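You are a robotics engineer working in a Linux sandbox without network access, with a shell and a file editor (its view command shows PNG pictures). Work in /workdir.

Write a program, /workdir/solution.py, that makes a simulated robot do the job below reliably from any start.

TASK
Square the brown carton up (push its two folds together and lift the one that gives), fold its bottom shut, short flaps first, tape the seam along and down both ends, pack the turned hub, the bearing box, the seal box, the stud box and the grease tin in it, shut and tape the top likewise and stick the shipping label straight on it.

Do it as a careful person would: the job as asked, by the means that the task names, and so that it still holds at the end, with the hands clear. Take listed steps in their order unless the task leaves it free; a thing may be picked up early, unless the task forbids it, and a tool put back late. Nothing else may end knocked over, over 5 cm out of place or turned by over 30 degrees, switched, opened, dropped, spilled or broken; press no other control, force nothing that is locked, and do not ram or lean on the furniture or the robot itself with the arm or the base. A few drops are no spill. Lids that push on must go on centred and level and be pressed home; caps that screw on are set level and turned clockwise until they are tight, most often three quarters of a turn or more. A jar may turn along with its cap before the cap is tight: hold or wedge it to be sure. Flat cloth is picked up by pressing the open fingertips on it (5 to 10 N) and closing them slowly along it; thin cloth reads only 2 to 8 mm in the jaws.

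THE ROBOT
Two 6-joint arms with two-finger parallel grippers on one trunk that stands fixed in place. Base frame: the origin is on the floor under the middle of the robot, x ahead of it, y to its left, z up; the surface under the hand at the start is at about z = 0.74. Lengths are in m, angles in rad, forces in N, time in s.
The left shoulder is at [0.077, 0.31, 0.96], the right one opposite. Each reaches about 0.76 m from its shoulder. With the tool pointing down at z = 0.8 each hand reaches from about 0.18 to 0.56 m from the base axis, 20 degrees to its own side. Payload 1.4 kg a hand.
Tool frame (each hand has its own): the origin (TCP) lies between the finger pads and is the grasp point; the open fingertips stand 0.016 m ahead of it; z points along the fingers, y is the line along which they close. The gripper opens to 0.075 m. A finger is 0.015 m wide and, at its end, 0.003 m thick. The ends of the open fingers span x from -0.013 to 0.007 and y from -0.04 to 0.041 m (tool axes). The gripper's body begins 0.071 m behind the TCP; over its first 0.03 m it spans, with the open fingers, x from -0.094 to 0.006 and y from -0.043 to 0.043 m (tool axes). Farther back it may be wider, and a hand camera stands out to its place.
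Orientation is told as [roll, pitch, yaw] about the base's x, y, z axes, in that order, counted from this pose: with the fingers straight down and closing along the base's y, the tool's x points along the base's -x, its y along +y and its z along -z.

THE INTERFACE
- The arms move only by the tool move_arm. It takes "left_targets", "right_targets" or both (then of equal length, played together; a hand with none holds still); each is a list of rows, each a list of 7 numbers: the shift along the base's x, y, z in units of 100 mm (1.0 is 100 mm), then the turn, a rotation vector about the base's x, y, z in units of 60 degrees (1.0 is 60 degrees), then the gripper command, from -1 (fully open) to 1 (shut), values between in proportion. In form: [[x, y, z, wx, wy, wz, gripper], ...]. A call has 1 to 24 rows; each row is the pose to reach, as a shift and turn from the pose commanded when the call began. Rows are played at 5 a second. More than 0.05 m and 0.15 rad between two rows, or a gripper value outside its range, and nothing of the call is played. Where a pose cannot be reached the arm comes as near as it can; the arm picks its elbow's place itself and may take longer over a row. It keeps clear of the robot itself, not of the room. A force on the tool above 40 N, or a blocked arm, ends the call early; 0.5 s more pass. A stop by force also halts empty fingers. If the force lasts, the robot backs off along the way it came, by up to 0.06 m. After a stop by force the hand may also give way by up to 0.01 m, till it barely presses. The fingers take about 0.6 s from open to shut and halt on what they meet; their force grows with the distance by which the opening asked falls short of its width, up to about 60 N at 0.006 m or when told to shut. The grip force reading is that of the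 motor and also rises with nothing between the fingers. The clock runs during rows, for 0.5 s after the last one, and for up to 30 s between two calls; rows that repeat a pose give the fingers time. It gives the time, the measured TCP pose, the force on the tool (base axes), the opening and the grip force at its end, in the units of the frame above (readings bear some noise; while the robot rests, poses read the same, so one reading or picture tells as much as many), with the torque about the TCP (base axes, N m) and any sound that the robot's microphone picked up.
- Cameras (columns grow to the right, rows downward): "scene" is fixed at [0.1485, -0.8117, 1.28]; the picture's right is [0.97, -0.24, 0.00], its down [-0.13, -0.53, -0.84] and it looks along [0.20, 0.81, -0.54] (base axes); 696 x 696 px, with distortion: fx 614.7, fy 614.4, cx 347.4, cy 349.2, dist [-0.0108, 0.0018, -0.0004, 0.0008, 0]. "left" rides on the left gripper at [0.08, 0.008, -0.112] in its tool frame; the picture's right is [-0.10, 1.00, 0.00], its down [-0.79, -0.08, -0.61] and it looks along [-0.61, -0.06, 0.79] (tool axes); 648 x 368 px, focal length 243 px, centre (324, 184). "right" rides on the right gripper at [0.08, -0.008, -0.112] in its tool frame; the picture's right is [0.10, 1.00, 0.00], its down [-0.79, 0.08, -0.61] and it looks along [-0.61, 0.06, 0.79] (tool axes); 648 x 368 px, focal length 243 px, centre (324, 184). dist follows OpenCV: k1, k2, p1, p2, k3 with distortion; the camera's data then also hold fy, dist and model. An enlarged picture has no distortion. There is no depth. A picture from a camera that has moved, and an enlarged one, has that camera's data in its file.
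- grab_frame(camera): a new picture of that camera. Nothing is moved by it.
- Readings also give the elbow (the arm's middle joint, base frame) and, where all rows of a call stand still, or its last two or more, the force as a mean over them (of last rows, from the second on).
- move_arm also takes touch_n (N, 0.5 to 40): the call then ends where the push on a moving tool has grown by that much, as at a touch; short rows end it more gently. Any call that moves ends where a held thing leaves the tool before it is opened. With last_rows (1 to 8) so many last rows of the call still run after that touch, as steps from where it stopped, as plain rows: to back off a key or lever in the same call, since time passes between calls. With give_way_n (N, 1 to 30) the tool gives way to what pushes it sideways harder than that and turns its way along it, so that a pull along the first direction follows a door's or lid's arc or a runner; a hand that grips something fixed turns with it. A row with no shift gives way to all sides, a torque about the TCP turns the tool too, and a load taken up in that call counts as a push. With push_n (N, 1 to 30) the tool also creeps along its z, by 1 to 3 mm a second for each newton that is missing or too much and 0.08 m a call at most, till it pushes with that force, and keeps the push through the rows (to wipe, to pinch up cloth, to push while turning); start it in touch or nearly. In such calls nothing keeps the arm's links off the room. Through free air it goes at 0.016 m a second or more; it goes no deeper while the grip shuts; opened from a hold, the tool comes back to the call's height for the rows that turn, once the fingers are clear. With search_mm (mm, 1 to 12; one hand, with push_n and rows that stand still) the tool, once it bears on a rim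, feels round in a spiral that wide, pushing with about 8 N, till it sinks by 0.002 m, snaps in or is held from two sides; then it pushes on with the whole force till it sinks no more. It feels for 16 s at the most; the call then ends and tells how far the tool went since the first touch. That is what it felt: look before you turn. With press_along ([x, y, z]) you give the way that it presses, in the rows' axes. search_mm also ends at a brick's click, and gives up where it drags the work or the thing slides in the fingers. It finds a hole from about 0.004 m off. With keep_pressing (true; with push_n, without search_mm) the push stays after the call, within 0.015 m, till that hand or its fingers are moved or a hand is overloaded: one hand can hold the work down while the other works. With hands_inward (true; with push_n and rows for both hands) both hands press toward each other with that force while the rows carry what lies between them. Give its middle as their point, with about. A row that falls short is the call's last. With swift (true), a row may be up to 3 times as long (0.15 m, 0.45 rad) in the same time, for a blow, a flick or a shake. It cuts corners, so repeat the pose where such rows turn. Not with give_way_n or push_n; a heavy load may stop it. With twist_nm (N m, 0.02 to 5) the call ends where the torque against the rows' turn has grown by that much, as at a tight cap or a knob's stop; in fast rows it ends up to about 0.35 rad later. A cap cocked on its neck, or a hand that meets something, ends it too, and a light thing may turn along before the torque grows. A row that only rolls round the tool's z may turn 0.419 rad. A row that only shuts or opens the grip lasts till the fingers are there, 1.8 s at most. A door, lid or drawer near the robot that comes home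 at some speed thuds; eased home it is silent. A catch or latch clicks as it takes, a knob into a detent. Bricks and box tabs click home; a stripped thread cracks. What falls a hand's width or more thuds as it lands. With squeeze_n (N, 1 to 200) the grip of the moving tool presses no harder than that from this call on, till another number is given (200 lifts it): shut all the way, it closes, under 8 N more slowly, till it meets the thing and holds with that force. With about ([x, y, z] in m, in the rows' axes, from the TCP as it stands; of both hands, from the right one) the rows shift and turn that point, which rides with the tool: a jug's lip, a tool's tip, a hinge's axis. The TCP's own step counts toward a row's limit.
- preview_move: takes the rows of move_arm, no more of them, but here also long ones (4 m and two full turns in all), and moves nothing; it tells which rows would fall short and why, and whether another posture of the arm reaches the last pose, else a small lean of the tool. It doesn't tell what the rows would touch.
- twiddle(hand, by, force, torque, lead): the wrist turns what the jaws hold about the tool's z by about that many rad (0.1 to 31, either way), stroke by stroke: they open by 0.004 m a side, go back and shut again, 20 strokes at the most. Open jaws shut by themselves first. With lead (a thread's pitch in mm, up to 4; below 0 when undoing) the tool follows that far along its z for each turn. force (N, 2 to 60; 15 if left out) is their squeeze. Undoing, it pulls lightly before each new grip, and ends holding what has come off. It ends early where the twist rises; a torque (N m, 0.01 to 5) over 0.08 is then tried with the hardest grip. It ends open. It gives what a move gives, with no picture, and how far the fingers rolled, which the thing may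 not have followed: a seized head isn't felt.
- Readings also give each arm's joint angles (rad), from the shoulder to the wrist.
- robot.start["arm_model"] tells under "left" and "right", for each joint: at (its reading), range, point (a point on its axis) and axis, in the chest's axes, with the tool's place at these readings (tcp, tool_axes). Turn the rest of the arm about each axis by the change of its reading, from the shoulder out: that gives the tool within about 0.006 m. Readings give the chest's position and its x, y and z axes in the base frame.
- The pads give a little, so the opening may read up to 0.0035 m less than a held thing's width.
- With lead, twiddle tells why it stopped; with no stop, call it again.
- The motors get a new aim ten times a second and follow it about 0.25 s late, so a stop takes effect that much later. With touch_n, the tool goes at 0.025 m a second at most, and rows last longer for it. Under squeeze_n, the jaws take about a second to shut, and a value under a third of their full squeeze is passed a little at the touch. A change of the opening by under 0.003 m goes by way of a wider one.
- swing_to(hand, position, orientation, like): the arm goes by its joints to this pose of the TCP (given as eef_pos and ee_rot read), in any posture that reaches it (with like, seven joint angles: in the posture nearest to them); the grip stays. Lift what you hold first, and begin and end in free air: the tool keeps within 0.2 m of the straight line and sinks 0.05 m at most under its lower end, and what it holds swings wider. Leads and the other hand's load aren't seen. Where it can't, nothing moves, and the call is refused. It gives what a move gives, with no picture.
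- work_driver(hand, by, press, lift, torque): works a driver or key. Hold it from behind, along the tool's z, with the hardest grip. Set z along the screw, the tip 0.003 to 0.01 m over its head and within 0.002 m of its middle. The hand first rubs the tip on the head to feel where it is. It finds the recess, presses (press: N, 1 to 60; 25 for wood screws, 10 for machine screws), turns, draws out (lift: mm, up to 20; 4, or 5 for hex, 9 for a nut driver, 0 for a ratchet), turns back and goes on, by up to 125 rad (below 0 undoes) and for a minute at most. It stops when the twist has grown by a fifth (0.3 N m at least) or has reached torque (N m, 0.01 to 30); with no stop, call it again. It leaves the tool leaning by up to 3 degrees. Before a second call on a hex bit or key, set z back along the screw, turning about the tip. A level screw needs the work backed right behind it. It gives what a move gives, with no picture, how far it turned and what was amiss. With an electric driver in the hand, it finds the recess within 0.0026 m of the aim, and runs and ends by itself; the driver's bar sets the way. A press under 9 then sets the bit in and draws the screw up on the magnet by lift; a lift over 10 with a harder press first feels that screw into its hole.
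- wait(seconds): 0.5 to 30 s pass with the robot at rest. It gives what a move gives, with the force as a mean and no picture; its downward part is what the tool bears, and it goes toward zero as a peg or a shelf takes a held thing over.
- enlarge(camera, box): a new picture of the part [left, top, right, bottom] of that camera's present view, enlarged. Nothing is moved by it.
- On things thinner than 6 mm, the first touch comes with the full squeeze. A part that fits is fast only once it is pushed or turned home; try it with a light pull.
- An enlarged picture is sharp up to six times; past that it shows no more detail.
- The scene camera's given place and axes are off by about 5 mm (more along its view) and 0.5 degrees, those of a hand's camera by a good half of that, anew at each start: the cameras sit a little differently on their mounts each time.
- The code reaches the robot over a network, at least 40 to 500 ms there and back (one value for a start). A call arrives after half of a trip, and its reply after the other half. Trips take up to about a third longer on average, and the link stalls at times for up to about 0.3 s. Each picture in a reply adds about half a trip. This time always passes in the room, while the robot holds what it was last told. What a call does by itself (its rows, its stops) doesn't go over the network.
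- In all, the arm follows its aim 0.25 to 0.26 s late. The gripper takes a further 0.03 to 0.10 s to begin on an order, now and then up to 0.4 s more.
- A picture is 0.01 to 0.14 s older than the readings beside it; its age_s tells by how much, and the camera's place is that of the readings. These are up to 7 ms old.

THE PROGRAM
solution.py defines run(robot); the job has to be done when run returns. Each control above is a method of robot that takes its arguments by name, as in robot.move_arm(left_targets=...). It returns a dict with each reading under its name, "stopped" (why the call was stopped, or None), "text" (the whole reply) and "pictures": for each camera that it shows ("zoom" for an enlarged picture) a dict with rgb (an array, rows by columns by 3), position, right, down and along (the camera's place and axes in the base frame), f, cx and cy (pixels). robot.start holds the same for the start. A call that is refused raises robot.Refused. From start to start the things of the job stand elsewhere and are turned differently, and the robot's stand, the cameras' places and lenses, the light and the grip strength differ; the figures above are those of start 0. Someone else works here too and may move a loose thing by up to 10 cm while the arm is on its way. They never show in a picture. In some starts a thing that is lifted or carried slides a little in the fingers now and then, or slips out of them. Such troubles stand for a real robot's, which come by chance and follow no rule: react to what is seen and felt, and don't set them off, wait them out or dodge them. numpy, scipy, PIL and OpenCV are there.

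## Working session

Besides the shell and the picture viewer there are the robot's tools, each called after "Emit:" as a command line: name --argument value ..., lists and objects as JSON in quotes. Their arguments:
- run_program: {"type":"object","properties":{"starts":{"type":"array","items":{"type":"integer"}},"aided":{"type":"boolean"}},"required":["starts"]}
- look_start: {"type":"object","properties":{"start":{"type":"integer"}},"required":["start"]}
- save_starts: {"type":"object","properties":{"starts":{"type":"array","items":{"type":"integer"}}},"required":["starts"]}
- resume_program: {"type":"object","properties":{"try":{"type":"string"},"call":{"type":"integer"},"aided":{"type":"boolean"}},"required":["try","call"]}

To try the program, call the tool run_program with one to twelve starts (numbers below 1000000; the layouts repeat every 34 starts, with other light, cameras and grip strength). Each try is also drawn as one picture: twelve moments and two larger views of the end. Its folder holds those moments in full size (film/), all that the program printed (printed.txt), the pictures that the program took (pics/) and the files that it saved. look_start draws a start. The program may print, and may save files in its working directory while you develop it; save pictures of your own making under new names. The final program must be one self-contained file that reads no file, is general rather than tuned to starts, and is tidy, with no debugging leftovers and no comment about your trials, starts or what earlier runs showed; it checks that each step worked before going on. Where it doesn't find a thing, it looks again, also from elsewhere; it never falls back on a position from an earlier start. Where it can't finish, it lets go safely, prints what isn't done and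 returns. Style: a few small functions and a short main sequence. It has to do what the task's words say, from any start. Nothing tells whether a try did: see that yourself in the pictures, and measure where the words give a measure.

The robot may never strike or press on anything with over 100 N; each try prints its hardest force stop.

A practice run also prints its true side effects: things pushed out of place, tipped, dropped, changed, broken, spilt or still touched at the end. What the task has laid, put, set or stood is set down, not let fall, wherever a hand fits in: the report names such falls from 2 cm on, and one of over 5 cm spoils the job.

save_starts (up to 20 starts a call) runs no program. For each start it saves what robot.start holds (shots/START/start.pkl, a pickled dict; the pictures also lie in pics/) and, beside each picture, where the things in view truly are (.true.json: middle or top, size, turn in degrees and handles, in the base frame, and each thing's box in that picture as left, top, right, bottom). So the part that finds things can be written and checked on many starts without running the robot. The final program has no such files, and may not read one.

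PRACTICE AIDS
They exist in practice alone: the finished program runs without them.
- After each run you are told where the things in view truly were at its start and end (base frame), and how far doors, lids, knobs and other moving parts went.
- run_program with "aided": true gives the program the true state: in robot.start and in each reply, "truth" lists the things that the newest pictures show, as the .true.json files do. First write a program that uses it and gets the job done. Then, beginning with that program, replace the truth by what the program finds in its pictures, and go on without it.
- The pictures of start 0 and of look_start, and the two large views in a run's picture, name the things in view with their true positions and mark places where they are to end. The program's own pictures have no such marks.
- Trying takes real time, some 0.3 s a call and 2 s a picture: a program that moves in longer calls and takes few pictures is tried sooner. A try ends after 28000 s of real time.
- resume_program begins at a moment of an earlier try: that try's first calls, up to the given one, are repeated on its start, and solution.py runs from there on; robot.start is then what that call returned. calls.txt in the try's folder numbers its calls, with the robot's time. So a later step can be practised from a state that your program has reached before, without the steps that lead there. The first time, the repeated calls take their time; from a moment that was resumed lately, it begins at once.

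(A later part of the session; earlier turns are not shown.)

```bash
cd /workdir; cat dev/goods.py dev/plan.py dev/main.py dev/dev_run.py dev/final_run.py; cat tmp/f7.py
```

```text
Berth = namedtuple('Berth', 'u v z way lean tilt')
BERTHS = {'turned hub': Berth(0, -0.025, 0.003, 180, 0, 0), 'bearing box': Berth(0.06, 0.006, 0.006, 0, 30, 7),
          'seal box': Berth(-0.06, 0.006, 0.006, 180, 30, 7), 'stud box': Berth(0, 0.037, 0.005, 180, 0, 16),
          'grease tin': Berth(0.002, 0.027, 0.034, 180, 0, 7)}
WEIGHTS = {'turned hub': 1.8, 'bearing box': 1.2, 'seal box': 0.7, 'stud box': 1.2, 'grease tin': 0.7}
LEANS, SKEWS = (0, 20, 35, 46, 52), (0, 15, -15, 30, -30)


def girth(name):
    return 0.037 if name == 'turned hub' else GOODS[name][1]


def grip_aim(name, spot, lean, up=0.0, slack=0.03):
    """The aim for a hand round a good; the jaws close across the spot's heading. What goes to the carton's ends juts out ahead."""
    faced, back = facing(spot.heading, lean), 0.0005 * min(lean, BERTHS[name].lean)
    return Aim(spot(-back, 0, up + (0.0345 if name == 'turned hub' else 0.024)) + faced @ FINGERTIP, faced, jaws(girth(name) + slack))


def hover_aim(name, spot, lean):
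    """The aim for a hand whose camera has the good in view."""
    return grip_aim(name, spot.moved(-0.06 * sincos(lean)[0]), lean, 0.07)


def holds(name, spot, skews=(0,)):
    """The spot with all headings at which a hand can close on the good."""
    ways = range(0, 360, 20 if name in ROUND else 180 if name == 'stud box' else 90)
    return [spot.moved(degrees=way + skew) for skew in (skews[:1] if name in ROUND else skews) for way in ways]


def handy(rig, arm, name, spots, lean):
    """Of these spots, the first at which an arm can easily hold a good; and that ease."""
    near, loose = rig.others([name]), rig.others([name, 'table'])

    def eases(spot):
        low = grip_aim(name, spot, lean)
        yield from (rig.ease(arm, aim, near) for aim in (low, grip_aim(name, spot, lean, 0.07)))
        yield 10 * gap(arm.balls(arm.solve(*arm.tool(low))[0], low.grip)[-2:], loose)
        yield rig.ease(arm, hover_aim(name, spot, lean), near)
        yield rig.apart(*(low if each is arm else parked(each) for each in rig.arms)) - 0.65
    return best_of(spots, eases, 0.1)


def taking(rig, arm, name, leans, place=None, skews=SKEWS):
    """The easiest hold and lean with which an arm can take a good where it stands, or at a place; and that ease."""
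    def eases(way):
        yield min(handy(rig, arm, name, [way[0]], way[1])[1], 0.1) - 0.0015 * way[2]
    skews = skews[:1 if name in ROUND else 5 if name == 'stud box' else 3]
    ways = [(spot, lean, abs(skew)) for skew in skews for lean in leans for spot in holds(name, place or rig.goods[name], (skew,))]
    (spot, lean, _), ease = best_of(ways, eases, 0.1)
    return spot, lean, ease


def free_spots(rig, name, favoured, taboo=()):
    """Places for a good, well apart from all else, the nearest to a favoured one first."""
    places = within(table_places(0.02), rig.low + 0.042, rig.high - (0.045, 0.05))
    blocks = rig.others((name, 'table', 'leaflet'))
    places = [at for at in places if gap(np.r_[at, 0.058][None], blocks) > 0 and (not taboo or gap(np.r_[at, 0.046][None], taboo) > 0)]
    return [Spot(at, 0) for at in sorted(places, key=lambda at: np.linalg.norm(at[:2] - favoured))]


def approach_good(rig, arm, name, aim):
    """Bring a hand over a good and make sure that it still stands where it stood."""
    before, other = rig.goods[name], rig.arms[arm is rig.left]
    rig.arrive({other: parked(other), arm: aim}, name, lambda: np.linalg.norm(see_good(rig, name, before, arm).at - before.at) > 0.02)
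    return rig.goods[name]


def take_good(rig, arm, name, spot, lean):
    now = approach_good(rig, arm, name, hover_aim(name, spot, lean))
    spot = min(holds(name, now if name not in ROUND else Spot(now.at, spot.heading), SKEWS), key=spot.off)
    for up in (0.03, 0.0):
        rig.follow({arm: [grip_aim(name, spot, lean, up)]}, speed=0.1)
        rig.settle(arm, within=0.002)
    rig.go(arm, grip=SHUT, hold=3)
    log('grip', name, arm.width)  # DEV
    if not -0.008 < arm.width - girth(name) < (0.016 if name == 'stud box' else 0.006):
        raise Upset(f'the {name} is not in the hand')
    arm.work_with(FINGERTIP, (WEIGHTS[name], np.zeros(3)), (0, 0, 0.005, 0.035))
    rig.carried = name, spot, lean
    del rig.blocks[name]
    rig.shift(arm, 0.07 * Z, speed=0.12)
    log('grip sag', (arm.at - arm.aim.at) * 1000)  # DEV


def lower_good(rig, arm, aim, over):
    """Lower the held good by aims that are given for a height and a slack of the jaws; tells whether it got right down."""
    shut = lambda up: aim(up, 0)._replace(grip=SHUT)
    for up in (over, 0.012):
        rig.follow({arm: [shut(up)]}, speed=0.1)
        rig.settle(arm, within=0.002, tries=3 if up > 0.03 else 1)
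    rig.follow({arm: [shut(0.004), shut(-0.003)]}, speed=0.04, hold=1)
    log('down', (arm.at - shut(0).at) * 1000)  # DEV
    return arm.at[2] < shut(0).at[2] + 0.007


def release_good(rig, arm, aim, away):
    arm.work_with(FINGERTIP)
    rig.follow({arm: [aim(0, 0)._replace(grip=SHUT)]})
    rig.follow({arm: [aim(0, 0.013)]}, hold=2)
    rig.follow({arm: [aim(0.035, 0.013), away]}, speed=0.1)


def set_down(rig, arm, place=None):
    """Set the held good down on a place, or else where it was taken."""
    name, taken, lean = rig.carried
    place = place or taken
    rig.travel({arm: grip_aim(name, place, lean, 0.07)._replace(grip=SHUT)})
    aim = lambda up, slack: grip_aim(name, place, lean, up, slack)
    lower_good(rig, arm, aim, 0.04)
    release_good(rig, arm, aim, hover_aim(name, place, lean))
    see_good(rig, name, place, arm)


def slide_way(rig, name):
    """With which arm, held how, and to where a good can best be slid; and how easy that is."""
    spot, top, near = rig.goods[name], GOODS[name][2] * Z, rig.others([name])

    def eases(way):
        arm, faced, goal = way
        yield 10 * min(*(goal.at[:2] - rig.low), *(rig.high - goal.at[:2])) - 0.3
        yield 10 * clearance([spot.toward(goal, share).block(GOODS[name]) for share in (0.5, 1)], rig.others((name, 'table'))) - 0.02
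        yield from (rig.ease(arm, Aim(at + top, faced, SHUT), near) for at in (spot.at, spot.at + 0.04 * Z, goal.at))
        if goal not in taken:
            taken[goal] = max(taking(rig, taker, name, LEANS, goal)[2] for taker in rig.arms)
        yield taken[goal]
    goals, taken = [Spot(spot.at + far * turn(Z, way) @ X, spot.heading) for far in (0.05, 0.08, 0.11) for way in range(90, 271, 30)], {}
    return best_of([(arm, facing(heading(spot.at - arm.shoulder) + off, *style), goal) for goal in goals for arm in rig.arms for off in (0, -25, 25)
                    for style in ((25, 0), (40, 0), (50, 0), (50, -90), (50, 90), (65, -90), (65, 90))], eases, 0.07)


def slide_good(rig, name):
    """Slide a good that no hand can close on to a better place, under a fingertip."""
    (arm, faced, goal), ease = slide_way(rig, name)
    log('move slide', arm.name, name, goal.at, np.degrees(np.arccos(-faced[2, 2])).round(), round(ease, 2))  # DEV
    if ease < 0:
        raise Stuck(f'the {name} is out of reach')
    on = lambda spot, up, push=np.zeros(3): Aim(spot(0, 0, GOODS[name][2] + up), faced, SHUT, push)
    spot = approach_good(rig, arm, name, on(rig.goods[name], 0.04))
    rig.follow({arm: [on(spot, 0.012)]}, speed=0.1)
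    rig.settle(arm)
    pull = 2 * unit(goal.at - spot.at) - 5 * Z
    rig.follow({arm: [on(spot, 0, -5 * Z)]}, speed=0.05, hold=1)
    rig.follow({arm: [on(spot, 0, pull), on(goal, 0, pull)]}, speed=0.05, hold=1)
    shot(rig, 'slid', goal.at, .25)  # DEV
    rig.follow({arm: [on(goal, 0, -5 * Z), on(goal, 0.003), on(goal, 0.06)]}, speed=0.05)
    see_good(rig, name, goal, arm)


def move_good(rig, arm, name, targets):
    """Have an arm take a good to the first of some spots that it reaches well; tells whether it could."""
    def eases(lean):
        yield taking(rig, arm, name, [lean])[2]
        yield handy(rig, arm, name, places, lean)[1]
    places = [spot for target in targets for spot in holds(name, target)]
    lean, ease = best_of(LEANS, eases, 0.1)
    log('move', arm.name, name, lean, round(ease, 2))  # DEV
    if ease > 0.02:
        place = handy(rig, arm, name, places, lean)[0]
        take_good(rig, arm, name, *taking(rig, arm, name, [lean])[:2])
        set_down(rig, arm, place)
    return ease > 0.02


def relay_spots(rig, arm, name, leans):
    """A few spots at which an arm could take a good with ease."""
    spots = []
    for free in free_spots(rig, name, (rig.low[0] + 0.08, 0.02)):
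        way, far = heading(free.at - arm.shoulder), np.linalg.norm((free.at - arm.shoulder)[:2])
        found = [handy(rig, arm, name, [free.moved(degrees=way + by) for by in (0, 30, -30, 60, -60, 90, -90)], lean)
                 for lean in leans if far < 0.48 + 0.0033 * lean]
        spots += [spot for spot, ease in found if ease > 0.07][:1]
        if len(spots) > 7:
            break
    return spots


def hand_over(rig, arm, name, leans):
    """Tells whether an arm can take a good with one of these leans; if not, the good is moved to or toward where it can."""
    if taking(rig, arm, name, leans, None, SKEWS if len(leans) > 1 else SKEWS[:3])[2] > 0.04:
        return True
    other = rig.arms[arm is rig.left]
    if not any(taking(rig, mover, name, LEANS)[2] > 0.02 and move_good(rig, mover, name, relay_spots(rig, arm, name, wanted))
               for mover, wanted in ((other, leans), (arm, leans), (other, LEANS[:4]))):
        slide_good(rig, name)
    return False


def berth_aim(carton, name, up, slack, aside=0.0):
    """The aim for a good over its berth; those at the ends are pushed up to the wall as they come down."""
    u, v, z, way, lean, tilt = BERTHS[name]
    spot = carton.spot.moved(u + aside, v, way).moved(np.interp(up, (0.004, 0.012), (0.02 * (lean > 0), 0)))
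    tilted = turn(carton.spot.a, tilt)
    aim = grip_aim(name, spot, lean, 0, slack)
    rise = z + up + abs(sincos(tilt)[0]) * GOODS[name][1] / 2
    return Aim(spot(0, 0, rise) + tilted @ (aim.at - spot.at), tilted @ aim.R, aim.grip)


def pack_good(rig, name):
    R, lean = rig.right, BERTHS[name].lean
    if not len(R.held):
        if len(rig.left.held):
            set_down(rig, rig.left)
        until(rig, 'spread the short flaps', lambda: max(rig.carton.flaps[[1, 3]]) < -22, lambda: spread_short(rig), 3)
        bring(rig, rig.folding)
        if not hand_over(rig, R, name, [lean]):
            return
        take_good(rig, R, name, *taking(rig, R, name, [lean], None, SKEWS[:3])[:2])
    rig.travel({R: berth_aim(rig.carton, name, 0.19 - BERTHS[name].z, 0)._replace(grip=SHUT)})
    carton = see_carton(rig)
    park(rig, rig.left)
    for over, aside in ((0.15 - BERTHS[name].z, 0), (0.025, 0.009), (0.025, -0.009), (0.025, 0)):
        aim = lambda up, slack: berth_aim(carton, name, up, slack, aside)
        if lower_good(rig, R, aim, over):
            break
    release_good(rig, R, aim, aim(0.18 - BERTHS[name].z, 0.013))
    del rig.goods[name]
    rig.eyes.hand(R); log('shot', last_pic(), in_box(carton))  # DEV


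def pack(rig):
    for name in BERTHS:
        until(rig, f'pack the {name}', lambda: name not in rig.goods, lambda: pack_good(rig, name), 8)


def stow(rig, zones):
    """Put the goods out of the zones in which the carton is to be worked, and within reach of the left hand."""
    L = rig.left

    def step(name):
        for arm in rig.arms:
            if len(arm.held):
                set_down(rig, arm)
        if hand_over(rig, L, name, LEANS) and not move_good(rig, L, name, free_spots(rig, name, (0.36, 0.2), zones)[:25]):
            slide_good(rig, name)

    def clear(name):
        return name in rig.blocks and clearance([rig.blocks[name]], zones) > 0.002 and np.linalg.norm((rig.goods[name].at - L.shoulder)[:2]) < 0.665

    for name in sorted(GOODS, key=lambda name: rig.goods[name].at[0]):
        until(rig, f'move the {name} aside', lambda: clear(name), lambda: step(name), 6)


SEALED = np.repeat([0.0, 90.0], 4)


def near_spots(x, y, way, ways):
    """Spots round a favoured one, the nearest first."""
    spots = [Spot((x + dx, y + dy), way + by) for dx in np.arange(-0.04, 0.101, 0.02) for dy in np.arange(-0.16, 0.121, 0.02) for by in ways]
    return sorted(spots, key=Spot((x, y), way).off)


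def room(rig, blocks):
    """How far (dm) some blocks stay from the things that remain in their places."""
    return 10 * clearance(blocks, rig.others(('table', 'carton', *GOODS)))


def footing(rig, spot):
    """How far (dm) a standing carton stays from the table's near edge."""
    return 10 * (cuboid(spot.block((LONG, WIDE, HIGH)))[:, 0].min() - rig.low[0])


def both_ends_up(spot):
    return Carton(spot, True, 90, np.zeros(8)), Carton(spot, True, 90, SEALED)


def opening_station(rig):
    def eases(spot):
        yield 30 * (min(spot(0.018, -0.132)[0], spot(0.28, -0.03)[0]) - rig.low[0]) - 0.2
        yield from (opening_hands(rig, spot.moved(0, v), gaping)[-1] for gaping, v in ((False, 0), (True, 0.014)))
        yield drag_holds(rig, rig.carton.base, spot)[1]
        tube = flat_carton(spot.moved(0, 0.02)).opened(90)
        yield Carry(rig, tube, tube._replace(spot=rig.folding)).ease
    return best_of(near_spots(max(rig.low[0] + 0.15, 0.43), -0.17, -90, (0, -10, 10, -20, 20, -30)), eases, 0.07)


def folding_station(rig):
    """Where the short flaps are folded and the goods are packed."""
    def eases(spot):
        upturned, upright = both_ends_up(spot)
        yield footing(rig, spot) - 0.08
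        yield room(rig, upright.bent((1, 3), -80).boards()) - 0.1
        yield room(rig, upturned._replace(standing=False).boards()) - 0.05
        yield from (rig.ease(rig.right, berth_aim(upright, name, up, 0), rig.others(['carton', 'table'])) for name in BERTHS for up in (0, 0.09))
        for carton, first in ((upright, -60), (upturned, -25)):
            yield from (ease for _, ease in short_styles(rig, carton, ((first,), (30,), (70,), (140,))).values())
        taped, lying = both_ends_up(rig.taping), upright._replace(standing=False)
        yield from (Carry(rig, *ends).ease for ends in ((lying, upturned), (taped[0], lying), (lying, upright), (upright, taped[1]), (upturned, taped[0])))
    return best_of(near_spots(max(rig.low[0] + 0.13, 0.41), -0.17, -85, (0, -10, 10, -20)), eases, 0.06)


def taping_station(rig):
    """Where the long flaps are folded and taped."""
    L, R = rig.arms

    def eases(spot):
        yield np.interp(footing(rig, spot), (-0.35, -0.25, -0.06), (-0.1, 0.03, 0.06))
        yield room(rig, both_ends_up(spot)[1].boards()) - 0.1
        for carton in both_ends_up(spot)[::-1]:
            near = rig.others(['carton', 'roll', 'handle'])
            yield from (rig.ease(L, aim, near) for aim in (steadying_aim(carton, 0, 15, 3), astride_aim(carton, 0, 0.03, 16)))
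            hold_gun(rig, REVERSED)
            rolling = [roller_aim(rig, carton, *pose) for pose in ROLLER_WAY]
            rolling = [rig.ease(R, aim, near) for aim in rolling] + [rig.apart(steadying_aim(carton), aim) - 0.42 for aim in rolling[-3:-1]]
            R.work_with(FINGERTIP)
            rig.grasp = None
            yield from rolling
            yield from (ease for _, ease in long_styles(rig, carton).values())
        yield from (Carry(rig, carton, carton).ease for carton in both_ends_up(spot))
    return best_of(near_spots(max(rig.low[0] + 0.12, 0.4), -0.2, -50, (0, 8, 15, -8)), eases, 0.06)


def labelling_station(rig):
    def eases(spot):
        carton = rig.carton._replace(spot=spot)
        yield footing(rig, spot) + 0.12
        yield room(rig, carton.boards()) - 0.1
        yield label_style(rig, carton)[1]
        yield Carry(rig, rig.carton, carton).ease
    return best_of(near_spots(*rig.carton.spot.at[:2], rig.carton.spot.heading, (0, -10, 10)), eases, 0.06)


def plan_stations(rig):
    """Choose where to work on the carton; gives the zones that have to be free of goods."""
    things = rig.blocks
    rig.blocks = {name: block for name, block in things.items() if name not in GOODS}
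    rig.taping, c = taping_station(rig)
    rig.folding, b = folding_station(rig)
    rig.opening, a = opening_station(rig)
    log('plan', *('%.2f,%.2f,%.0f e%.2f |' % (*s.at[:2], s.heading, e) for s, e in ((rig.opening, a), (rig.folding, b), (rig.taping, c))))  # DEV
    rig.blocks = things
    dragged = [rig.carton.base.toward(rig.opening, share).block((0.39, 0.27, 0.1), 0.075) for share in (0.3, 0.6, 1)]
    return dragged + [rig.opening.block((0.38, 0.32, 0.1), 0, -0.01), rig.folding.block((0.4, 0.24, 0.1)), rig.taping.block((0.36, 0.22, 0.1))]


def make_room(rig):
    """Put the tape gun and the goods out of the way of the work."""
    rig.gun_rest = gun_rest(rig)
    move_gun(rig, rig.gun_rest)
    stow(rig, plan_stations(rig))


def turn_upright(rig):
    for _ in range(2):
        roll_over(rig, rig.folding)


def put_gun_back(rig):
    park(rig, rig.left)
    move_gun(rig, rig.gun_home or rig.gun)


def let_go(rig):
    """Set down what the hands hold and take them away from the work."""
    with suppress(Stuck, rig.robot.Refused):
        withdraw(rig)
        if rig.grasp:
            lay_gun(rig, rig.gun_rest)
        for arm in rig.arms:
            if len(arm.held):
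                set_down(rig, arm)
    with suppress(Stuck, rig.robot.Refused):
        park(rig, *rig.arms)


STEPS = (('find the things', survey),
         ('make room', make_room),
         ('square the carton up', square),
         ('stand it bottom up', lambda rig: roll_over(rig, rig.folding)),
         ('fold the short bottom flaps', fold_shorts),
         ('fold the long bottom flaps', fold_longs),
         ('tape the bottom', tape),
         ('turn the carton upright', turn_upright),
         ('pack the goods', pack),
         ('fold the short top flaps', fold_shorts),
         ('fold the long top flaps', fold_longs),
         ('tape the top', tape),
         ('stick the label on', stick_label),
         ('put the tape gun back', put_gun_back))


NAMES = 'survey room square stand short long tape flip pack short2 long2 tape2 label home park'.split()
def run(robot):
    run_steps(robot, list(zip(NAMES, [step for _, step in STEPS] + [let_go])))


def run(robot):
    rig, undone = Rig(robot), [task for task, _ in STEPS]
    try:
        for task, step in STEPS:
            step(rig)
            undone.remove(task)
    except Exception as trouble:
        print(f'Stopped: {trouble}. Not done: {", ".join(undone)}.')
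    let_go(rig)
exec(open('/workdir/tmp/rv.py').read())
exec(open('/workdir/dev/tape.py').read())
import re,glob
def slid(x): return lambda s: (x[:3]+(s[0],0,s[1]), Rot.from_rotvec(x[3:]+s[2]*Y).as_matrix())
for d in sorted(glob.glob('runs/'+sys.argv[1])):
    recs=records(d); done=0; x0=None
    for i,r in enumerate(recs[:-2]):
        if r[0].endswith('zoom') and recs[i+1][2]=='left' and recs[i+2][2]=='right' and len(r[5][1])==0 and 0.018<r[3]['right_width']<.026 and 'red tape gun' in recs[i+2][-1]:
            nums=[int(x[0].split('_')[0]) for x in recs[i:i+3]]
            if len(set(nums))<3 or max(nums)>=999: continue
            rig,views,c,T=rebuild(d,nums); R=rig.right; view=views[2]; view.doubt[:]=1e-4
            axes=R.R@REVERSED.R.T
            pose = lambda x: (R.p + axes @ (x[:3] - Rot.from_rotvec(x[3:]).apply(REVERSED.at)), axes @ Rot.from_rotvec(x[3:]).as_matrix())
            g=recs[i+2][-1]['red tape gun']; v=(np.array(g['centre'])-g['handles'][0])@axes
            if x0 is None:
                f=fit([view], lambda x: gun_solids(*pose(x)), np.zeros(6), vec(0.006, 0.004, 0.008, 0.03, 0.04, 0.03), (24, 16, 10, 6, 4, 3)); x0=f.numbers
                print(d[-3:],'ref q%.2f'%f.quality,(x0[:3]*1000).round(),np.degrees(x0[3:]).round(1),end=' :: ')
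            f=fit([view], lambda s: gun_solids(*pose(x0+(s[0],0,0,0,s[1],0))), np.zeros(2), vec(0.006, 0.15), (40,24, 16, 10, 6, 4, 3))
            print('T%.1f q%.2f u%.0f p%.1f'%(-np.degrees(np.arctan2(v[2],v[0])),f.quality,f.numbers[0]*1000,np.degrees(f.numbers[1])),end=' | '); done+=1
            if done>=7: break
    if done: print()
```

```bash
cd /workdir; cat dev/label.py dev/dbg.py; sed -n 1,152p dev/look.py
```

```text
def pinch_aim(label, z, style, back=0.0, width=0.0):
    """The aim for jaws over and under the label's near end."""
    faced = facing(label.heading + style[0], *style[1:])
    return Aim(label(-0.035, 0, z) - back * unit(faced[:, 2] * (1, 1, 0)), faced, jaws(width))


def label_style(rig, carton):
    """How the left hand can both take the label and lay it on the carton, and how easy that is."""
    L, berth = rig.left, carton.spot.moved(0, LABEL_BERTH)
    near, shut = rig.others(('label', 'feeder', 'carton')), carton.bent(range(4), 90).hull()

    def eases(style):
        yield from (rig.ease(L, pinch_aim(rig.label, LABEL_HEIGHT + up, style, back, 0.03), near + [shut]) for up, back in ((0, 0), (0, 0.035), (0.07, 0.03)))
        yield from (rig.ease(L, pinch_aim(berth, carton.rim + 0.006, style, back), near) for back in (0, 0.04))
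    return best_of([(off, lean, roll) for off in (0, -15, 15, -30) for lean in (75, 68, 82) for roll in (-90, 90)], eases, 0.1)


def take_label(rig):
    """Pinch the end that juts out and peel the label off its feeder."""
    L, before = rig.left, rig.label
    park(rig, rig.right)
    rig.travel({L: Aim(before(-0.06, 0, 0.17), facing(heading(before.at - L.shoulder), 35), OPEN)})
    label = see_label(rig, before)
    rig.pinch, ease = label_style(rig, rig.carton)
    log('note pinch', rig.pinch, ease)  # DEV
    aim = lambda up, *how: pinch_aim(label, LABEL_HEIGHT + up, rig.pinch, *how)
    rig.travel({L: aim(0.015, 0.035, 0.03)})
    for back in (0.028, 0):
        rig.follow({L: [aim(0, back, 0.03)]}, speed=0.05)
        rig.settle(L)
    rig.go(L, grip=SHUT, hold=3)
    L.work_with(FINGERTIP, NO_LOAD, [(0, 0, z, 0.035) for z in (0.04, 0.08)])
    rig.follow({L: [aim(0.07, 0.035)]}, speed=0.04)


def lay_label(rig):
    """Lay the label on the far long flap, pin it with the right hand and draw the left one out from under it."""
    L, R = rig.arms
    aim = lambda up, *how: pinch_aim(berth, top + up, rig.pinch, *how)
    top, berth = rig.carton.rim + 0.003, rig.carton.spot.moved(0, LABEL_BERTH)
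    watch = Aim(berth(0.07, 0, top + 0.11), facing(berth.heading + 150, 15), SHUT)
    goal = berth = arrive(rig, {L: aim(0.07), R: watch}).spot.moved(0, LABEL_BERTH)
    rig.follow({L: [aim(0.052)]}, speed=0.1)
    rig.settle(L)
    seen = see_held_label(rig, berth, top + 0.052)
    berth = Spot(goal.at - (seen(-0.035) - berth(-0.035)), 2 * goal.heading - seen.heading)
    for up in (0.045, 0.025, 0.012, 0.004):
        rig.follow({L: [aim(up)]}, speed=0.04)
        rig.settle(L, within=0.002, tries=1)
    rig.follow({R: [Aim(goal(0.025, 0, top + 0.02))]}, speed=0.1)
    rig.settle(R, within=0.002)
    rig.follow({R: [Aim(goal(0.025, 0, top), push=-7 * Z)]}, speed=0.04, hold=2)
    L.work_with(FINGERTIP)
    rig.follow({L: [aim(0.007, 0, 0.008)]}, hold=2)
    rig.follow({L: [aim(0.007, 0.045, 0.008)]}, speed=0.03)
    rig.follow({L: [aim(0.06, 0.07, 0.008)], R: [Aim(goal(0.025, 0, top + 0.02))]}, speed=0.1)
    park(rig, L)


def inspect_label(rig):
    way = heading(rig.carton.spot.at - rig.right.shoulder)
    rig.travel({rig.right: Aim(Spot(rig.carton.spot(0, LABEL_BERTH), way)(-0.04, 0, rig.carton.rim + 0.11), facing(way, 12), SHUT)})
    return see_laid_label(rig)


def smooth_label(rig, label):
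    """Stroke the label down from its middle to both ends, along its middle and along its edges."""
    R = rig.right
    faced = facing(heading(label.at - R.shoulder), 25)
    for v in (0, -0.021, 0.021):
        for way in (-1, 1):
            aim = lambda u, up, press=0: Aim(label(u * way, v, rig.carton.rim + 0.003 + up), faced, SHUT, -press * Z)
            rig.follow({R: [aim(0, 0.015)]}, speed=0.1)
            rig.settle(R, within=0.003)
            rig.follow({R: [aim(0, 0, 8), aim(0.02, 0, 8), aim(0.05, 0, 8), aim(0.05, 0.015)]}, speed=0.04)


def stick_label(rig):
    def lay():
        if not len(rig.left.held):
            bring(rig, station)
            take_label(rig)
        lay_label(rig)
        done.add('laid')

    def smooth():
        smooth_label(rig, inspect_label(rig))
        done.add('smoothed')
    done, station = set(), labelling_station(rig)[0]
    until(rig, 'lay the label on the carton', lambda: 'laid' in done, lay, 4)
    until(rig, 'smooth the label down', lambda: 'smoothed' in done, smooth, 3)
    askew = inspect_label(rig).heading - rig.carton.spot.heading
    if abs(askew) > 8:
        raise Stuck(f'the label is {abs(askew):.0f} degrees askew')


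# ---- development only ----
import os, time, json, pickle, glob
np.set_printoptions(precision=3, suppress=True, linewidth=200)
_log = open('trace.txt', 'a')
TRUTH, SEEN = {}, []
def log(*a):
    print(*a, file=_log, flush=True)
def _trace(self, arm, reply):
    extra = [k + ':' + str(reply[k])[:80] for k in reply if not k.startswith(('left_', 'right_', 'chest')) and k not in ('truth', 'pictures', 'text', 'time', 'stopped') and 'joints allow' not in k and 'stop' not in k]
    f = lambda v, k=1: ','.join('%d' % round(x * k) for x in v)
    log(arm.name[0].upper(), 't%.0f' % reply['time'], 'at', f(arm.at, 1000), 'e', f(arm.at - arm.aim.at, 1000),
        'd', f(np.degrees(rotvec(arm.R @ arm.aim.R.T))), 'F', f(arm.force), 'w%.1f' % (1000 * arm.width), 'c%d/%d' % (1000 * np.linalg.norm(arm.sent[0] - arm.p), np.degrees(np.linalg.norm(rotvec(arm.sent[1] @ arm.R.T)))), reply['stopped'] or '', *extra)
Rig.trace = _trace
def last_pic():
    return os.path.basename(max(glob.glob('pics/*.png') or ['p/0_-'], key=lambda f: (int(f.split('/')[1].split('_')[0]), f)))[:-4]
def start_no():
    return int(os.getcwd().rsplit('start', 1)[1].split('_')[0])
def wrap(d, p): return (d + p / 2) % p - p / 2
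class Spy:
    def __init__(self, robot): self.r, self.start, self.Refused, self.t = robot, robot.start, robot.Refused, robot.start['time']
    def __getattr__(self, name):
        def call(**k):
            r = getattr(self.r, name)(**k); self.t = r.get('time', self.t)
            if name in ('move_arm',): TRUTH.clear()
            for t in r.get('truth') or []: TRUTH[t['name'].replace('brown carton ', '')] = t
            return r
        return call
_view = Eyes.view
def _view2(self, picture, holder=None):
    with open('views.pkl', 'ab') as f:
        pickle.dump((last_pic(), {k: v for k, v in picture.items() if k != 'rgb'}, holder and holder.name, {k: v for k, v in RIG.reply.items() if k.startswith(('left_', 'right_', 'time'))}, self.errors, [a.held for a in self.arms], getattr(RIG, 'carton', None) and (RIG.carton.spot.at, RIG.carton.spot.heading, *RIG.carton[1:]), dict(TRUTH)), f)
    return _view(self, picture, holder)
Eyes.view = _view2
def nows():
    return ' '.join('%s=%d' % (''.join(w[0] for w in k.split()), round(v['now'])) for k, v in sorted(TRUTH.items()) if 'now' in v and abs(v['now']) > 2 and k not in ('back wall', 'right wall'))
def check_carton(rig):
    c, t = rig.carton, TRUTH.get('brown carton'); e = ''
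    if t:
        sn, co = sincos(c.wall)
        front = c.base(0, 0) if not c.standing else c.spot(-.075 * co, -.0735 * sn) if c.flaps[4] < 45 else c.spot(0, .0735)
        e = 'err %d,%d,%.0f' % (*((front - t['centre']) @ c.spot.R * 1000)[:2].round(), wrap(c.spot.heading - t['yaw'], 180)) + (' tilt %s' % t.get('tilt') if abs(wrap(t.get('tilt', 0), 90)) > 2 else '')
    log('##', last_pic()[:3], '%.3f,%.3f,%.0f w%.0f' % (*c.spot.at[:2], c.spot.heading, c.wall), c.flaps[:4].round().astype(int), e, nows())
def check_spot(rig, name, s):
    t = TRUTH.get(name)
    log('#', name[:8], '%.3f,%.3f,%.0f' % (*s.at[:2], s.heading), 'err %d,%d,%.0f' % (*((s.at - t['centre']) * 1000)[:2].round(), wrap(s.heading - t['yaw'], 1 if name in ROUND else 90)) if t else '')
def in_box(c):
    w = [np.array(TRUTH[k]['centre']) for k in ('left wall', 'right wall') if k in TRUTH]; t = TRUTH.get('brown carton')
    mid = np.mean(w, axis=0) if len(w) == 2 else t['centre'] - .0785 * c.spot.n if t else c.spot.at
    return str(len(w)) + ' ' + ' '.join('%s %d,%d,%d t%d' % (k[:3], *((TRUTH[k]['centre'] - mid) @ c.spot.R * 1000)[:2].round(), 1000 * (TRUTH[k]['centre'][2] - TABLE), TRUTH[k]['tilt']) for k in BERTHS if k in TRUTH and np.linalg.norm(TRUTH[k]['centre'] - mid) < .12)
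def shot(rig, tag, p, size=.45):
    rig.eyes.close_up(p, size); log('shot', last_pic()[:3], tag, nows())
def freeze(v):
    return ('Spot', v.at, v.heading) if isinstance(v, Spot) else (type(v).__name__, *map(freeze, v)) if isinstance(v, tuple) and hasattr(v, '_fields') else {k: freeze(x) for k, x in v.items()} if isinstance(v, dict) else ('T', *map(freeze, v)) if isinstance(v, tuple) else ('v', v)
def thaw(v):
    return {k: thaw(x) for k, x in v.items()} if isinstance(v, dict) else v[1] if v[0] == 'v' else Spot(*v[1:]) if v[0] == 'Spot' else tuple(map(thaw, v[1:])) if v[0] == 'T' else globals()[v[0]](*map(thaw, v[1:]))
def checkpoint(rig, k, name):
    rig.note(rig.robot.wait(seconds=0.5))
    state = {n: freeze(v) for n, v in vars(rig).items() if n not in ('robot', 'left', 'right', 'arms', 'reply', 'eyes')}
    pickle.dump((name, state, rig.eyes.errors, [{n: freeze(v) for n, v in vars(a).items()} for a in rig.arms], rig.start0), open('/workdir/ckpt/%d_%.2f.pkl' % (start_no(), rig.robot.t), 'wb'))
    log('=====', name, 't=%.2f' % rig.robot.t, 'cpu %.0f' % time.process_time(), time.strftime('%T'))
def resumed(robot):
    global RIG
    s = robot.start
    if s['time'] < 1:
        RIG = Rig(Spy(robot)); RIG.start0 = {k: v for k, v in s.items() if k != 'truth'}
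        pickle.dump(RIG.start0, open('start.pkl', 'wb'))
        return RIG, None
    f = min(glob.glob('/workdir/ckpt/%d_*.pkl' % start_no()), key=lambda f: abs(float(f.split('_')[-1][:-4]) - s['time']))
    name, state, errors, arms, start0 = pickle.load(open(f, 'rb')); log('resume', f, name, s['time'])
    spy = Spy(robot); spy.start = start0; pickle.dump(start0, open('start.pkl', 'wb'))
    RIG = rig = Rig(spy); rig.eyes.learn(errors, [])
    for n, v in state.items(): setattr(rig, n, thaw(v))
    for a, d in zip(rig.arms, arms): vars(a).update({n: thaw(v) for n, v in d.items()})
    rig.note(s)
    return rig, name
def run_steps(robot, steps):
    rig, name = resumed(robot)
    names = [n for n, _ in steps]
    for k, (n, step) in list(enumerate(steps))[names.index(name) if name else 0:]:
        if k and n != name: checkpoint(rig, k, n)
        try: step(rig)
        except Exception as e:
            import traceback; log('note FAIL', n, repr(e), [(f.name, f.lineno) for f in traceback.extract_tb(e.__traceback__)][2:]); print('FAIL', n, repr(e)[:100]); let_go(rig); return
    checkpoint(rig, 99, 'end')
def ring(radius, z, count=8):
    return np.array([ORIGIN(radius * c, radius * s, z) for s, c in map(sincos, np.arange(count) * 360 / count)])


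def inside(solids):
    """A few points well within each solid, with its colour."""
    few = lambda points: points[::2] if len(points) == 8 else points[1::6]
    return [(0.7 * few(points) + 0.3 * points.mean(axis=0), colour) for points, colour in solids]


def coloured(views, points, colour):
    """How surely these points have a colour, by all views that show them."""
    total = seen = 0.0
    for view in views:
        weight = view.sees(points)
        total, seen = total + weight * sample(view.share(colour), view.project(points)), seen + weight
    return total / (seen + 0.3)


def search(views, probes, places, headings):
    """The spot, of these places and headings, at which most probes (points and their colour) are right, and its score."""
    scores = [np.mean([np.log(0.05 + coloured(views, places[:, None] + (points - ORIGIN.at) @ turn(Z, way).T, colour).mean(axis=1))
                       for points, colour in probes], axis=0) for way in headings]
    k, j = np.unravel_index(np.argmax(scores), np.shape(scores))
    return Spot(places[j], headings[k]), float(np.exp(scores[k][j]))


def around(spot, reach, step):
    """Places on the table round a spot."""
    shifts = np.arange(-round(reach / step), round(reach / step) + 1) * step
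    return spot.at + np.array([(x, y, 0) for x in shifts for y in shifts if np.hypot(x, y) <= reach + step / 2])


def table_places(step):
    return np.array([(x, y, TABLE) for x in np.arange(0.2, 0.78, step) for y in np.arange(-0.8, 0.52, step)])


def clear_of(places, blocks):
    """The places that lie on none of these blocks."""
    for at, R, half in blocks:
        places = places[(np.abs((places - at) @ R)[:, :2] > half[:2] + 0.015).any(axis=1)]
    return places


def find(views, probes, solids, places, headings, turns=(0,), least=0.3):
    """Where a thing stands: its colours lead to it and its outline has to fit. None if it is not seen."""
    for _ in range(4):
        start, score = search(views, probes, places, headings)
        start, score = search(views, probes, around(start, 0.012, 0.004), start.heading + vec(-7, 0, 7)[:len(headings)])
        found = max((fit(views, lambda x: solids(Spot(x, x[2])), vec(*start.at[:2], start.heading + by),
                         vec(0.02, 0.02, 20), (10, 6, 4, 3, 3)) for by in turns), key=lambda found: found.quality)
        log('find', found.numbers, 'score %.2f q %.2f' % (score, found.quality))  # DEV
        if score > 0.33 and found.quality > least:
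            return Spot(found.numbers, found.numbers[2])
        places = clear_of(places, [start.block((0.03, 0.03, 0.03))])
    return None


def find_good(views, name, places):
    height = GOODS[name][2]
    rim = ring(0.015, height) if name in ROUND else np.vstack([ring(0.026, height), ring(0.024, 0.006)])
    probes = [(rim, PAINT[name]), (ring(0.014, height), 'thing')]
    plain = PAINT[name] == 'grey'
    if plain:
        probes = 2 * probes + [(pair, 'table') for pair in ring(0.04, height).reshape(4, 2, 3)]
    turns = [0] if name in ROUND else range(0, 180 if name == 'stud box' else 90, 30)
    return find(views, probes, lambda spot: good_solids(name, spot), places, [0], turns, 0.42 if plain else 0.3)


def find_gun(views, places, headings):
    probes = inside(lying_gun(ORIGIN))[1::2] + [(ring(0.046, 0.054) + (0.037, 0.0085, 0), 'brown')]
    return find(views, probes, lying_gun, places, headings)


def find_label(views, places, headings):
    paper = np.array([ORIGIN(u, v, LABEL_HEIGHT) for u in (-0.04, 0.0, 0.04) for v in (-0.024, 0.024)])
    beside = np.array([ORIGIN(u, v, 0.07) for u, v in ((0, -0.043), (0, 0.043), (0.04, -0.043), (0.04, 0.043), (0.065, 0))])
    return find(views, [(paper, 'white'), (beside, 'dark')], label_solids, places, headings)


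def free_table(views, flat, things):
    """The least and greatest x and y of the table in front of the leaflet."""
    xs, ys = np.arange(0.15, 0.85, 0.004), np.arange(-0.95, 0.65, 0.01)
    places = np.array([[(x, y, TABLE) for y in ys] for x in xs])
    bare = np.all([(np.abs((places - at) @ R)[..., :2] > half[:2] + 0.01).any(axis=2) for at, R, half in things], axis=0)
    blue, near = coloured(views, places, 'table'), bare & (np.abs(ys - flat.at[1] - 0.05) < 0.35)
    rows = (blue * near).sum(axis=1) / near.sum(axis=1)
    edge = xs[np.argmax(rows[3:] - rows[:-3]) + 2]
    white = ((coloured(views, places, 'white') > 0.5) & near).sum(axis=1)
    sides = ys[blue[(xs > edge) & (xs < edge + 0.3)].mean(axis=0) > 0.3]
    return vec(edge, sides.min()), vec(min(xs[(white > 15) & (xs > edge + 0.25)], default=0.85), sides.max())


def within(places, low, high):
    return places[((places[:, :2] > low) & (places[:, :2] < high)).all(axis=1)]


def find_flat(views):
    """The flat carton, and what its outline tells of the cameras' errors."""
    flat = flat_carton(ORIGIN)._replace(spot=ORIGIN)
    spot, _ = search(views, [(np.vstack([points for points, _ in inside(flat.solids())])[::2], 'brown')],
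                     table_places(0.025), range(-135, -44, 15))
    found = fit(views, lambda x: flat._replace(spot=Spot(x, x[2])).solids(), vec(*spot.at[:2], spot.heading),
                vec(0.03, 0.03, 15), (36, 26, 18, 12, 8, 5, 3, 3), CAMERA_DOUBT)
    return flat._replace(spot=Spot(found.numbers, found.numbers[2])), found


def fit_carton(views, carton, loose=True):
    """The carton adjusted to the pictures, and the share of its outline that they show."""
    if min(carton.flaps[[0, 2]]) > 40:
        carton, loose = carton.bent((1, 3), 90), loose * np.array([True, False, True, False])
    made = lambda x: carton._replace(spot=Spot(x, x[2]), wall=max(x[3], 0.5), flaps=np.r_[x[4:], carton.flaps[4:]])
    found = fit(views, lambda x: made(x).solids(), vec(*carton.spot.at[:2], carton.spot.heading, carton.wall, *carton.flaps[:4]),
                vec(0.02, 0.02, 10, 10, *np.where(loose * carton.standing, [20] * 4, 1.5)), (24, 16, 10, 6, 4, 3))
    return made(found.numbers), found.quality


def find_carton(views, guesses, loose):
    """The guess that fits best; if none does, the carton is sought farther afield. None if it is not seen."""
    carton, quality = max((fit_carton(views, guess, loose) for guess in guesses), key=lambda found: found[1])
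    log('carton q %.2f' % quality)  # DEV
    if quality < 0.6:
        points = np.vstack([points for points, _ in inside(carton._replace(spot=ORIGIN).solids())])[::2]
        spot = search(views, [(points, 'brown')], around(guesses[0].spot, 0.13, 0.015),
                      guesses[0].spot.heading + np.arange(-30, 31, 10))[0]
        carton, quality = max([(carton, quality)] + [fit_carton(views, guess._replace(spot=spot), loose) for guess in guesses]
                              + [fit_carton(views, guess) for guess in guesses[0].variants()],
                              key=lambda found: found[1])
        log('carton sought q %.2f' % quality)  # DEV
    return carton if quality > 0.45 else None


def fit_label(views, guess, z, droop, doubt):
    """The spot of a loose label whose near end is at a height, and the share of its outline that the views show."""
    def sheet(x):
        spot = Spot(x, x[2])
        R = spot.R @ turn(Y, x[4])
        return [(cuboid(Block(spot(-0.035, 0, x[3]) + 0.035 * R[:, 0], R, vec(0.05, 0.032, 0.0003))), 'white')]
    found = fit(views, sheet, vec(*guess.at[:2], guess.heading, z, droop), vec(0.008, 0.008, 8, 0.003, doubt), (28, 18, 10, 6, 4, 3))
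    return Spot(found.numbers, found.numbers[2]), found.quality


def taped_share(views, points, normal, across):
    """The share of these points of the carton at which a strip is redder than the card to both sides of it."""
    best = np.zeros(len(points))
    for view in views:
        band = lambda offsets: points[:, None] + np.outer(offsets, across)
        red = lambda offsets: sample(view.tint[..., 0], view.project(band(offsets))).mean(axis=1)
        seen = view.sees(band((-0.04, 0, 0.04))).min(axis=1) * (unit(view.at - points[0]) @ normal > 0.15)
        best = np.maximum(best, seen * np.min([red(side * vec(0.005, 0.01)) - red(side * vec(0.04, 0.05)) for side in (1, -1)], axis=0))
    log('note tape', (100 * best).round().astype(int))  # DEV
    return np.mean(best > 0.03)
```

```bash
cd /workdir; export OMP_NUM_THREADS=1; timeout 400 python3 tmp/f7.py '064_*' 2>&1 | cut -c1-230; cat dev/shapes.py | sed -n 1,102p
```

```text
171 ref q0.62 [1. 1. 6.] [-0.2 -0.4  0.2] :: T0.4 q0.61 u0 p-0.2 | T0.5 q0.57 u1 p-0.5 | T0.8 q0.54 u1 p-1.1 | T0.4 q0.62 u-0 p-0.5 | T0.3 q0.64 u-0 p-1.0 | T0.8 q0.54 u2 p-1.1 | T-0.4 q0.64 u-0 p1.3 | 
175 ref q0.63 [ 3. -0.  9.] [-0.  -2.   1.8] :: T0.3 q0.63 u0 p-0.5 | T5.6 q0.46 u-0 p4.3 | T4.4 q0.68 u1 p5.0 | T0.3 q0.67 u-0 p0.8 | T5.4 q0.58 u-1 p7.2 | T9.3 q0.42 u4 p4.0 | T-0.1 q0.61 u-2 p1.8 | 
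181 ref q0.69 [0. 0. 6.] [-0.1 -0.1 -0. ] :: T0.4 q0.69 u0 p-0.0 | T0.4 q0.60 u-1 p-0.3 | T-0.1 q0.62 u2 p-0.6 | T0.0 q0.69 u-0 p0.4 | T-0.1 q0.60 u-0 p0.5 | T0.7 q0.67 u0 p0.6 | 
183 ref q0.71 [1. 3. 7.] [-0.2  1.5 -0.3] :: T0.2 q0.59 u-0 p0.2 | T0.7 q0.61 u0 p0.4 | 
185 ref q0.49 [ 8.  0. -4.] [-0.1  0.1  0.3] :: T17.4 q0.50 u0 p0.0 | T17.1 q0.45 u-2 p-10.4 | T17.3 q0.47 u-3 p3.4 | T0.4 q0.14 u-3 p-10.7 | T0.2 q0.65 u2 p-8.0 | T0.7 q0.70 u3 p-7.4 | T0.1 q0.55 u-2 p-7.2 | 
188 ref q0.65 [ 1. -0.  7.] [ 0.3 -2.2  2.1] :: T0.0 q0.65 u0 p-0.4 | 
189 ref q0.59 [ 3. -1.  5.] [ 0.2 -2.3  1.9] :: T0.5 q0.57 u0 p-0.7 | T0.6 q0.61 u-0 p-0.5 | T1.1 q0.55 u1 p-0.4 | T0.1 q0.58 u0 p-0.8 | T0.4 q0.62 u0 p-0.8 | T0.7 q0.57 u0 p-0.5 | T0.7 q0.51 u-1 p-1.7 | 
190 ref q0.63 [1. 1. 6.] [ 0.  -0.4  0.4] :: T0.3 q0.63 u0 p-0.2 | T-0.1 q0.54 u-1 p2.1 | T0.2 q0.57 u1 p-1.3 | 
193 ref q0.69 [ 2. -1.  6.] [-0.1 -0.7  0.9] :: T0.6 q0.70 u0 p-0.6 | T0.7 q0.50 u-1 p-0.2 | T1.1 q0.58 u0 p2.0 | 
GOODS = {'turned hub': (0.052, 0.052, 0.03), 'bearing box': (0.052, 0.052, 0.02), 'seal box': (0.052, 0.052, 0.022),
         'stud box': (0.07, 0.042, 0.028), 'grease tin': (0.05, 0.05, 0.026)}
PAINT = {'stud box': 'yellow', 'seal box': 'green', 'bearing box': 'blue', 'grease tin': 'red', 'turned hub': 'grey'}
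ROUND = ('turned hub', 'grease tin')
LONG, WIDE, HIGH, FLAP, BOARD = 0.21, 0.15, 0.092, 0.0755, 0.003
GUN_HEIGHT, LABEL_HEIGHT, LABEL_BERTH = 0.028, 0.075, 0.039
ORIGIN = Spot((0, 0), 0)


class Carton(namedtuple('Carton', 'spot standing wall flaps')):
    """Where the carton's middle is, whether it stands on an end, and the angles of its walls and flaps.

    The flaps go near, right, far, left: first those on top, or toward the robot while it lies, then the others."""

    def boards(self):
        sine, cosine = sincos(self.wall)
        long, short = LONG * X, WIDE * (cosine * X + sine * Z)
        corners = (0 * X, long, long + short, short) + 0.004 * max(cosine, 0) ** 2 * np.outer((0, 0, 1, 1), Z)
        boards = []
        for k, side in enumerate((long, short, -long, -short)):
            along, length, half = unit(side), np.linalg.norm(side), HIGH / 2 - 0.003 * (k % 2)
            inward = np.cross(along, Y)
            middle = corners[k] + (side - long - short) / 2
            boards.append(Block(middle, np.c_[along, Y, inward], vec(length / 2 + BOARD / 2, half, BOARD / 2)))
            for end, angle in ((-Y, self.flaps[k]), (Y, self.flaps[k + 4])):
                out = sincos(angle)[1] * end + sincos(angle)[0] * inward
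                boards.append(Block(middle + half * end + out * FLAP / 2, np.c_[along, out, np.cross(along, out)],
                                    vec(length / 2 - 0.002, FLAP / 2, BOARD / 2)))
        R, at = self.spot.R @ turn(X, -90 * self.standing), self.spot(0, 0, self.middle)
        return [Block(at + R @ board.at, R @ board.R, board.half) for board in boards]

    def solids(self):
        return [(cuboid(board), 'brown') for board in self.boards()]

    @property
    def middle(self):
        if not self.standing:
            return (WIDE * sincos(self.wall)[0] + BOARD) / 2
        return HIGH / 2 + (BOARD / 2 if self.flaps[4] > 45 else FLAP)

    @property
    def rim(self):
        return self.middle + HIGH / 2

    @property
    def base(self):
        """The spot of the wall on which it lies."""
        return self.spot.moved(-WIDE / 2 * sincos(self.wall)[1])

    def opened(self, wall):
        return self._replace(spot=self.base.moved(WIDE / 2 * sincos(wall)[1]), wall=wall)

    def rolled(self, spot):
        return Carton(spot, not self.standing, 90, np.roll(self.flaps, 4 * self.standing))

    def hull(self):
        corners = (np.vstack([cuboid(board) for board in self.boards()]) - self.spot.at) @ self.spot.R
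        low, high = corners.min(axis=0), corners.max(axis=0)
        return Block(self.spot(*(low + high) / 2), self.spot.R, (high - low) / 2)

    def variants(self):
        """The shapes that it may have taken."""
        if not self.standing:
            return [self.opened(wall) for wall in (2, 15, 45, 75, 110)]
        return [self.bent((1, 3), short).bent((0, 2), long)
                for short, long in ((-35, 0), (0, 0), (50, 0), (88, 0), (90, (0, 50)), (90, 50), (90, 90))]

    def bent(self, which, angle):
        flaps = self.flaps.copy()
        flaps[list(which)] = angle
        return self._replace(flaps=flaps)


def flat_carton(base):
    return Carton(base, False, 90, np.zeros(8)).opened(2.0)


def good_solids(name, spot):
    if name == 'grease tin':
        return [(drum(spot, 0.025, 0.016, 0.026), 'red')]
    if name == 'turned hub':
        return [(drum(spot, 0.0265, 0.005, 0.009), 'thing'), (drum(spot, 0.0185, 0.009, 0.03), 'thing')]
    return [(cuboid(spot.block(GOODS[name])), 'thing')]


def gun_solids(at, R):
    """The tape gun with its middle at a point, its length along R's x and its roll's axis along R's z."""
    parts = [(drum(ORIGIN, 0.054, -0.022, 0.026, 0.037, 0.0085), 'brown'),
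             (drum(ORIGIN, 0.036, 0.0262, 0.027, 0.037, 0.0085), 'red'),
             (drum(ORIGIN, 0.012, -0.023, 0.025, 0.1415, -0.0505), 'thing'),
             (cuboid(Block(ORIGIN(-0.09, -0.017, 0.001), ORIGIN.R, vec(0.063, 0.0095, 0.015))), 'red')]
    return [(at + (points - ORIGIN.at) @ R.T, colour) for points, colour in parts]


def lying_gun(spot):
    return gun_solids(spot(0, 0, GUN_HEIGHT), spot.R)


def label_solids(spot):
    """The label, and the feeder that it juts out of."""
    return [(cuboid(Block(spot(0, 0, LABEL_HEIGHT), spot.R, vec(0.05, 0.032, 0.0003))), 'white'),
            (cuboid(spot.block((0.108, 0.11, 0.073), 0.035)), 'thing')]
```

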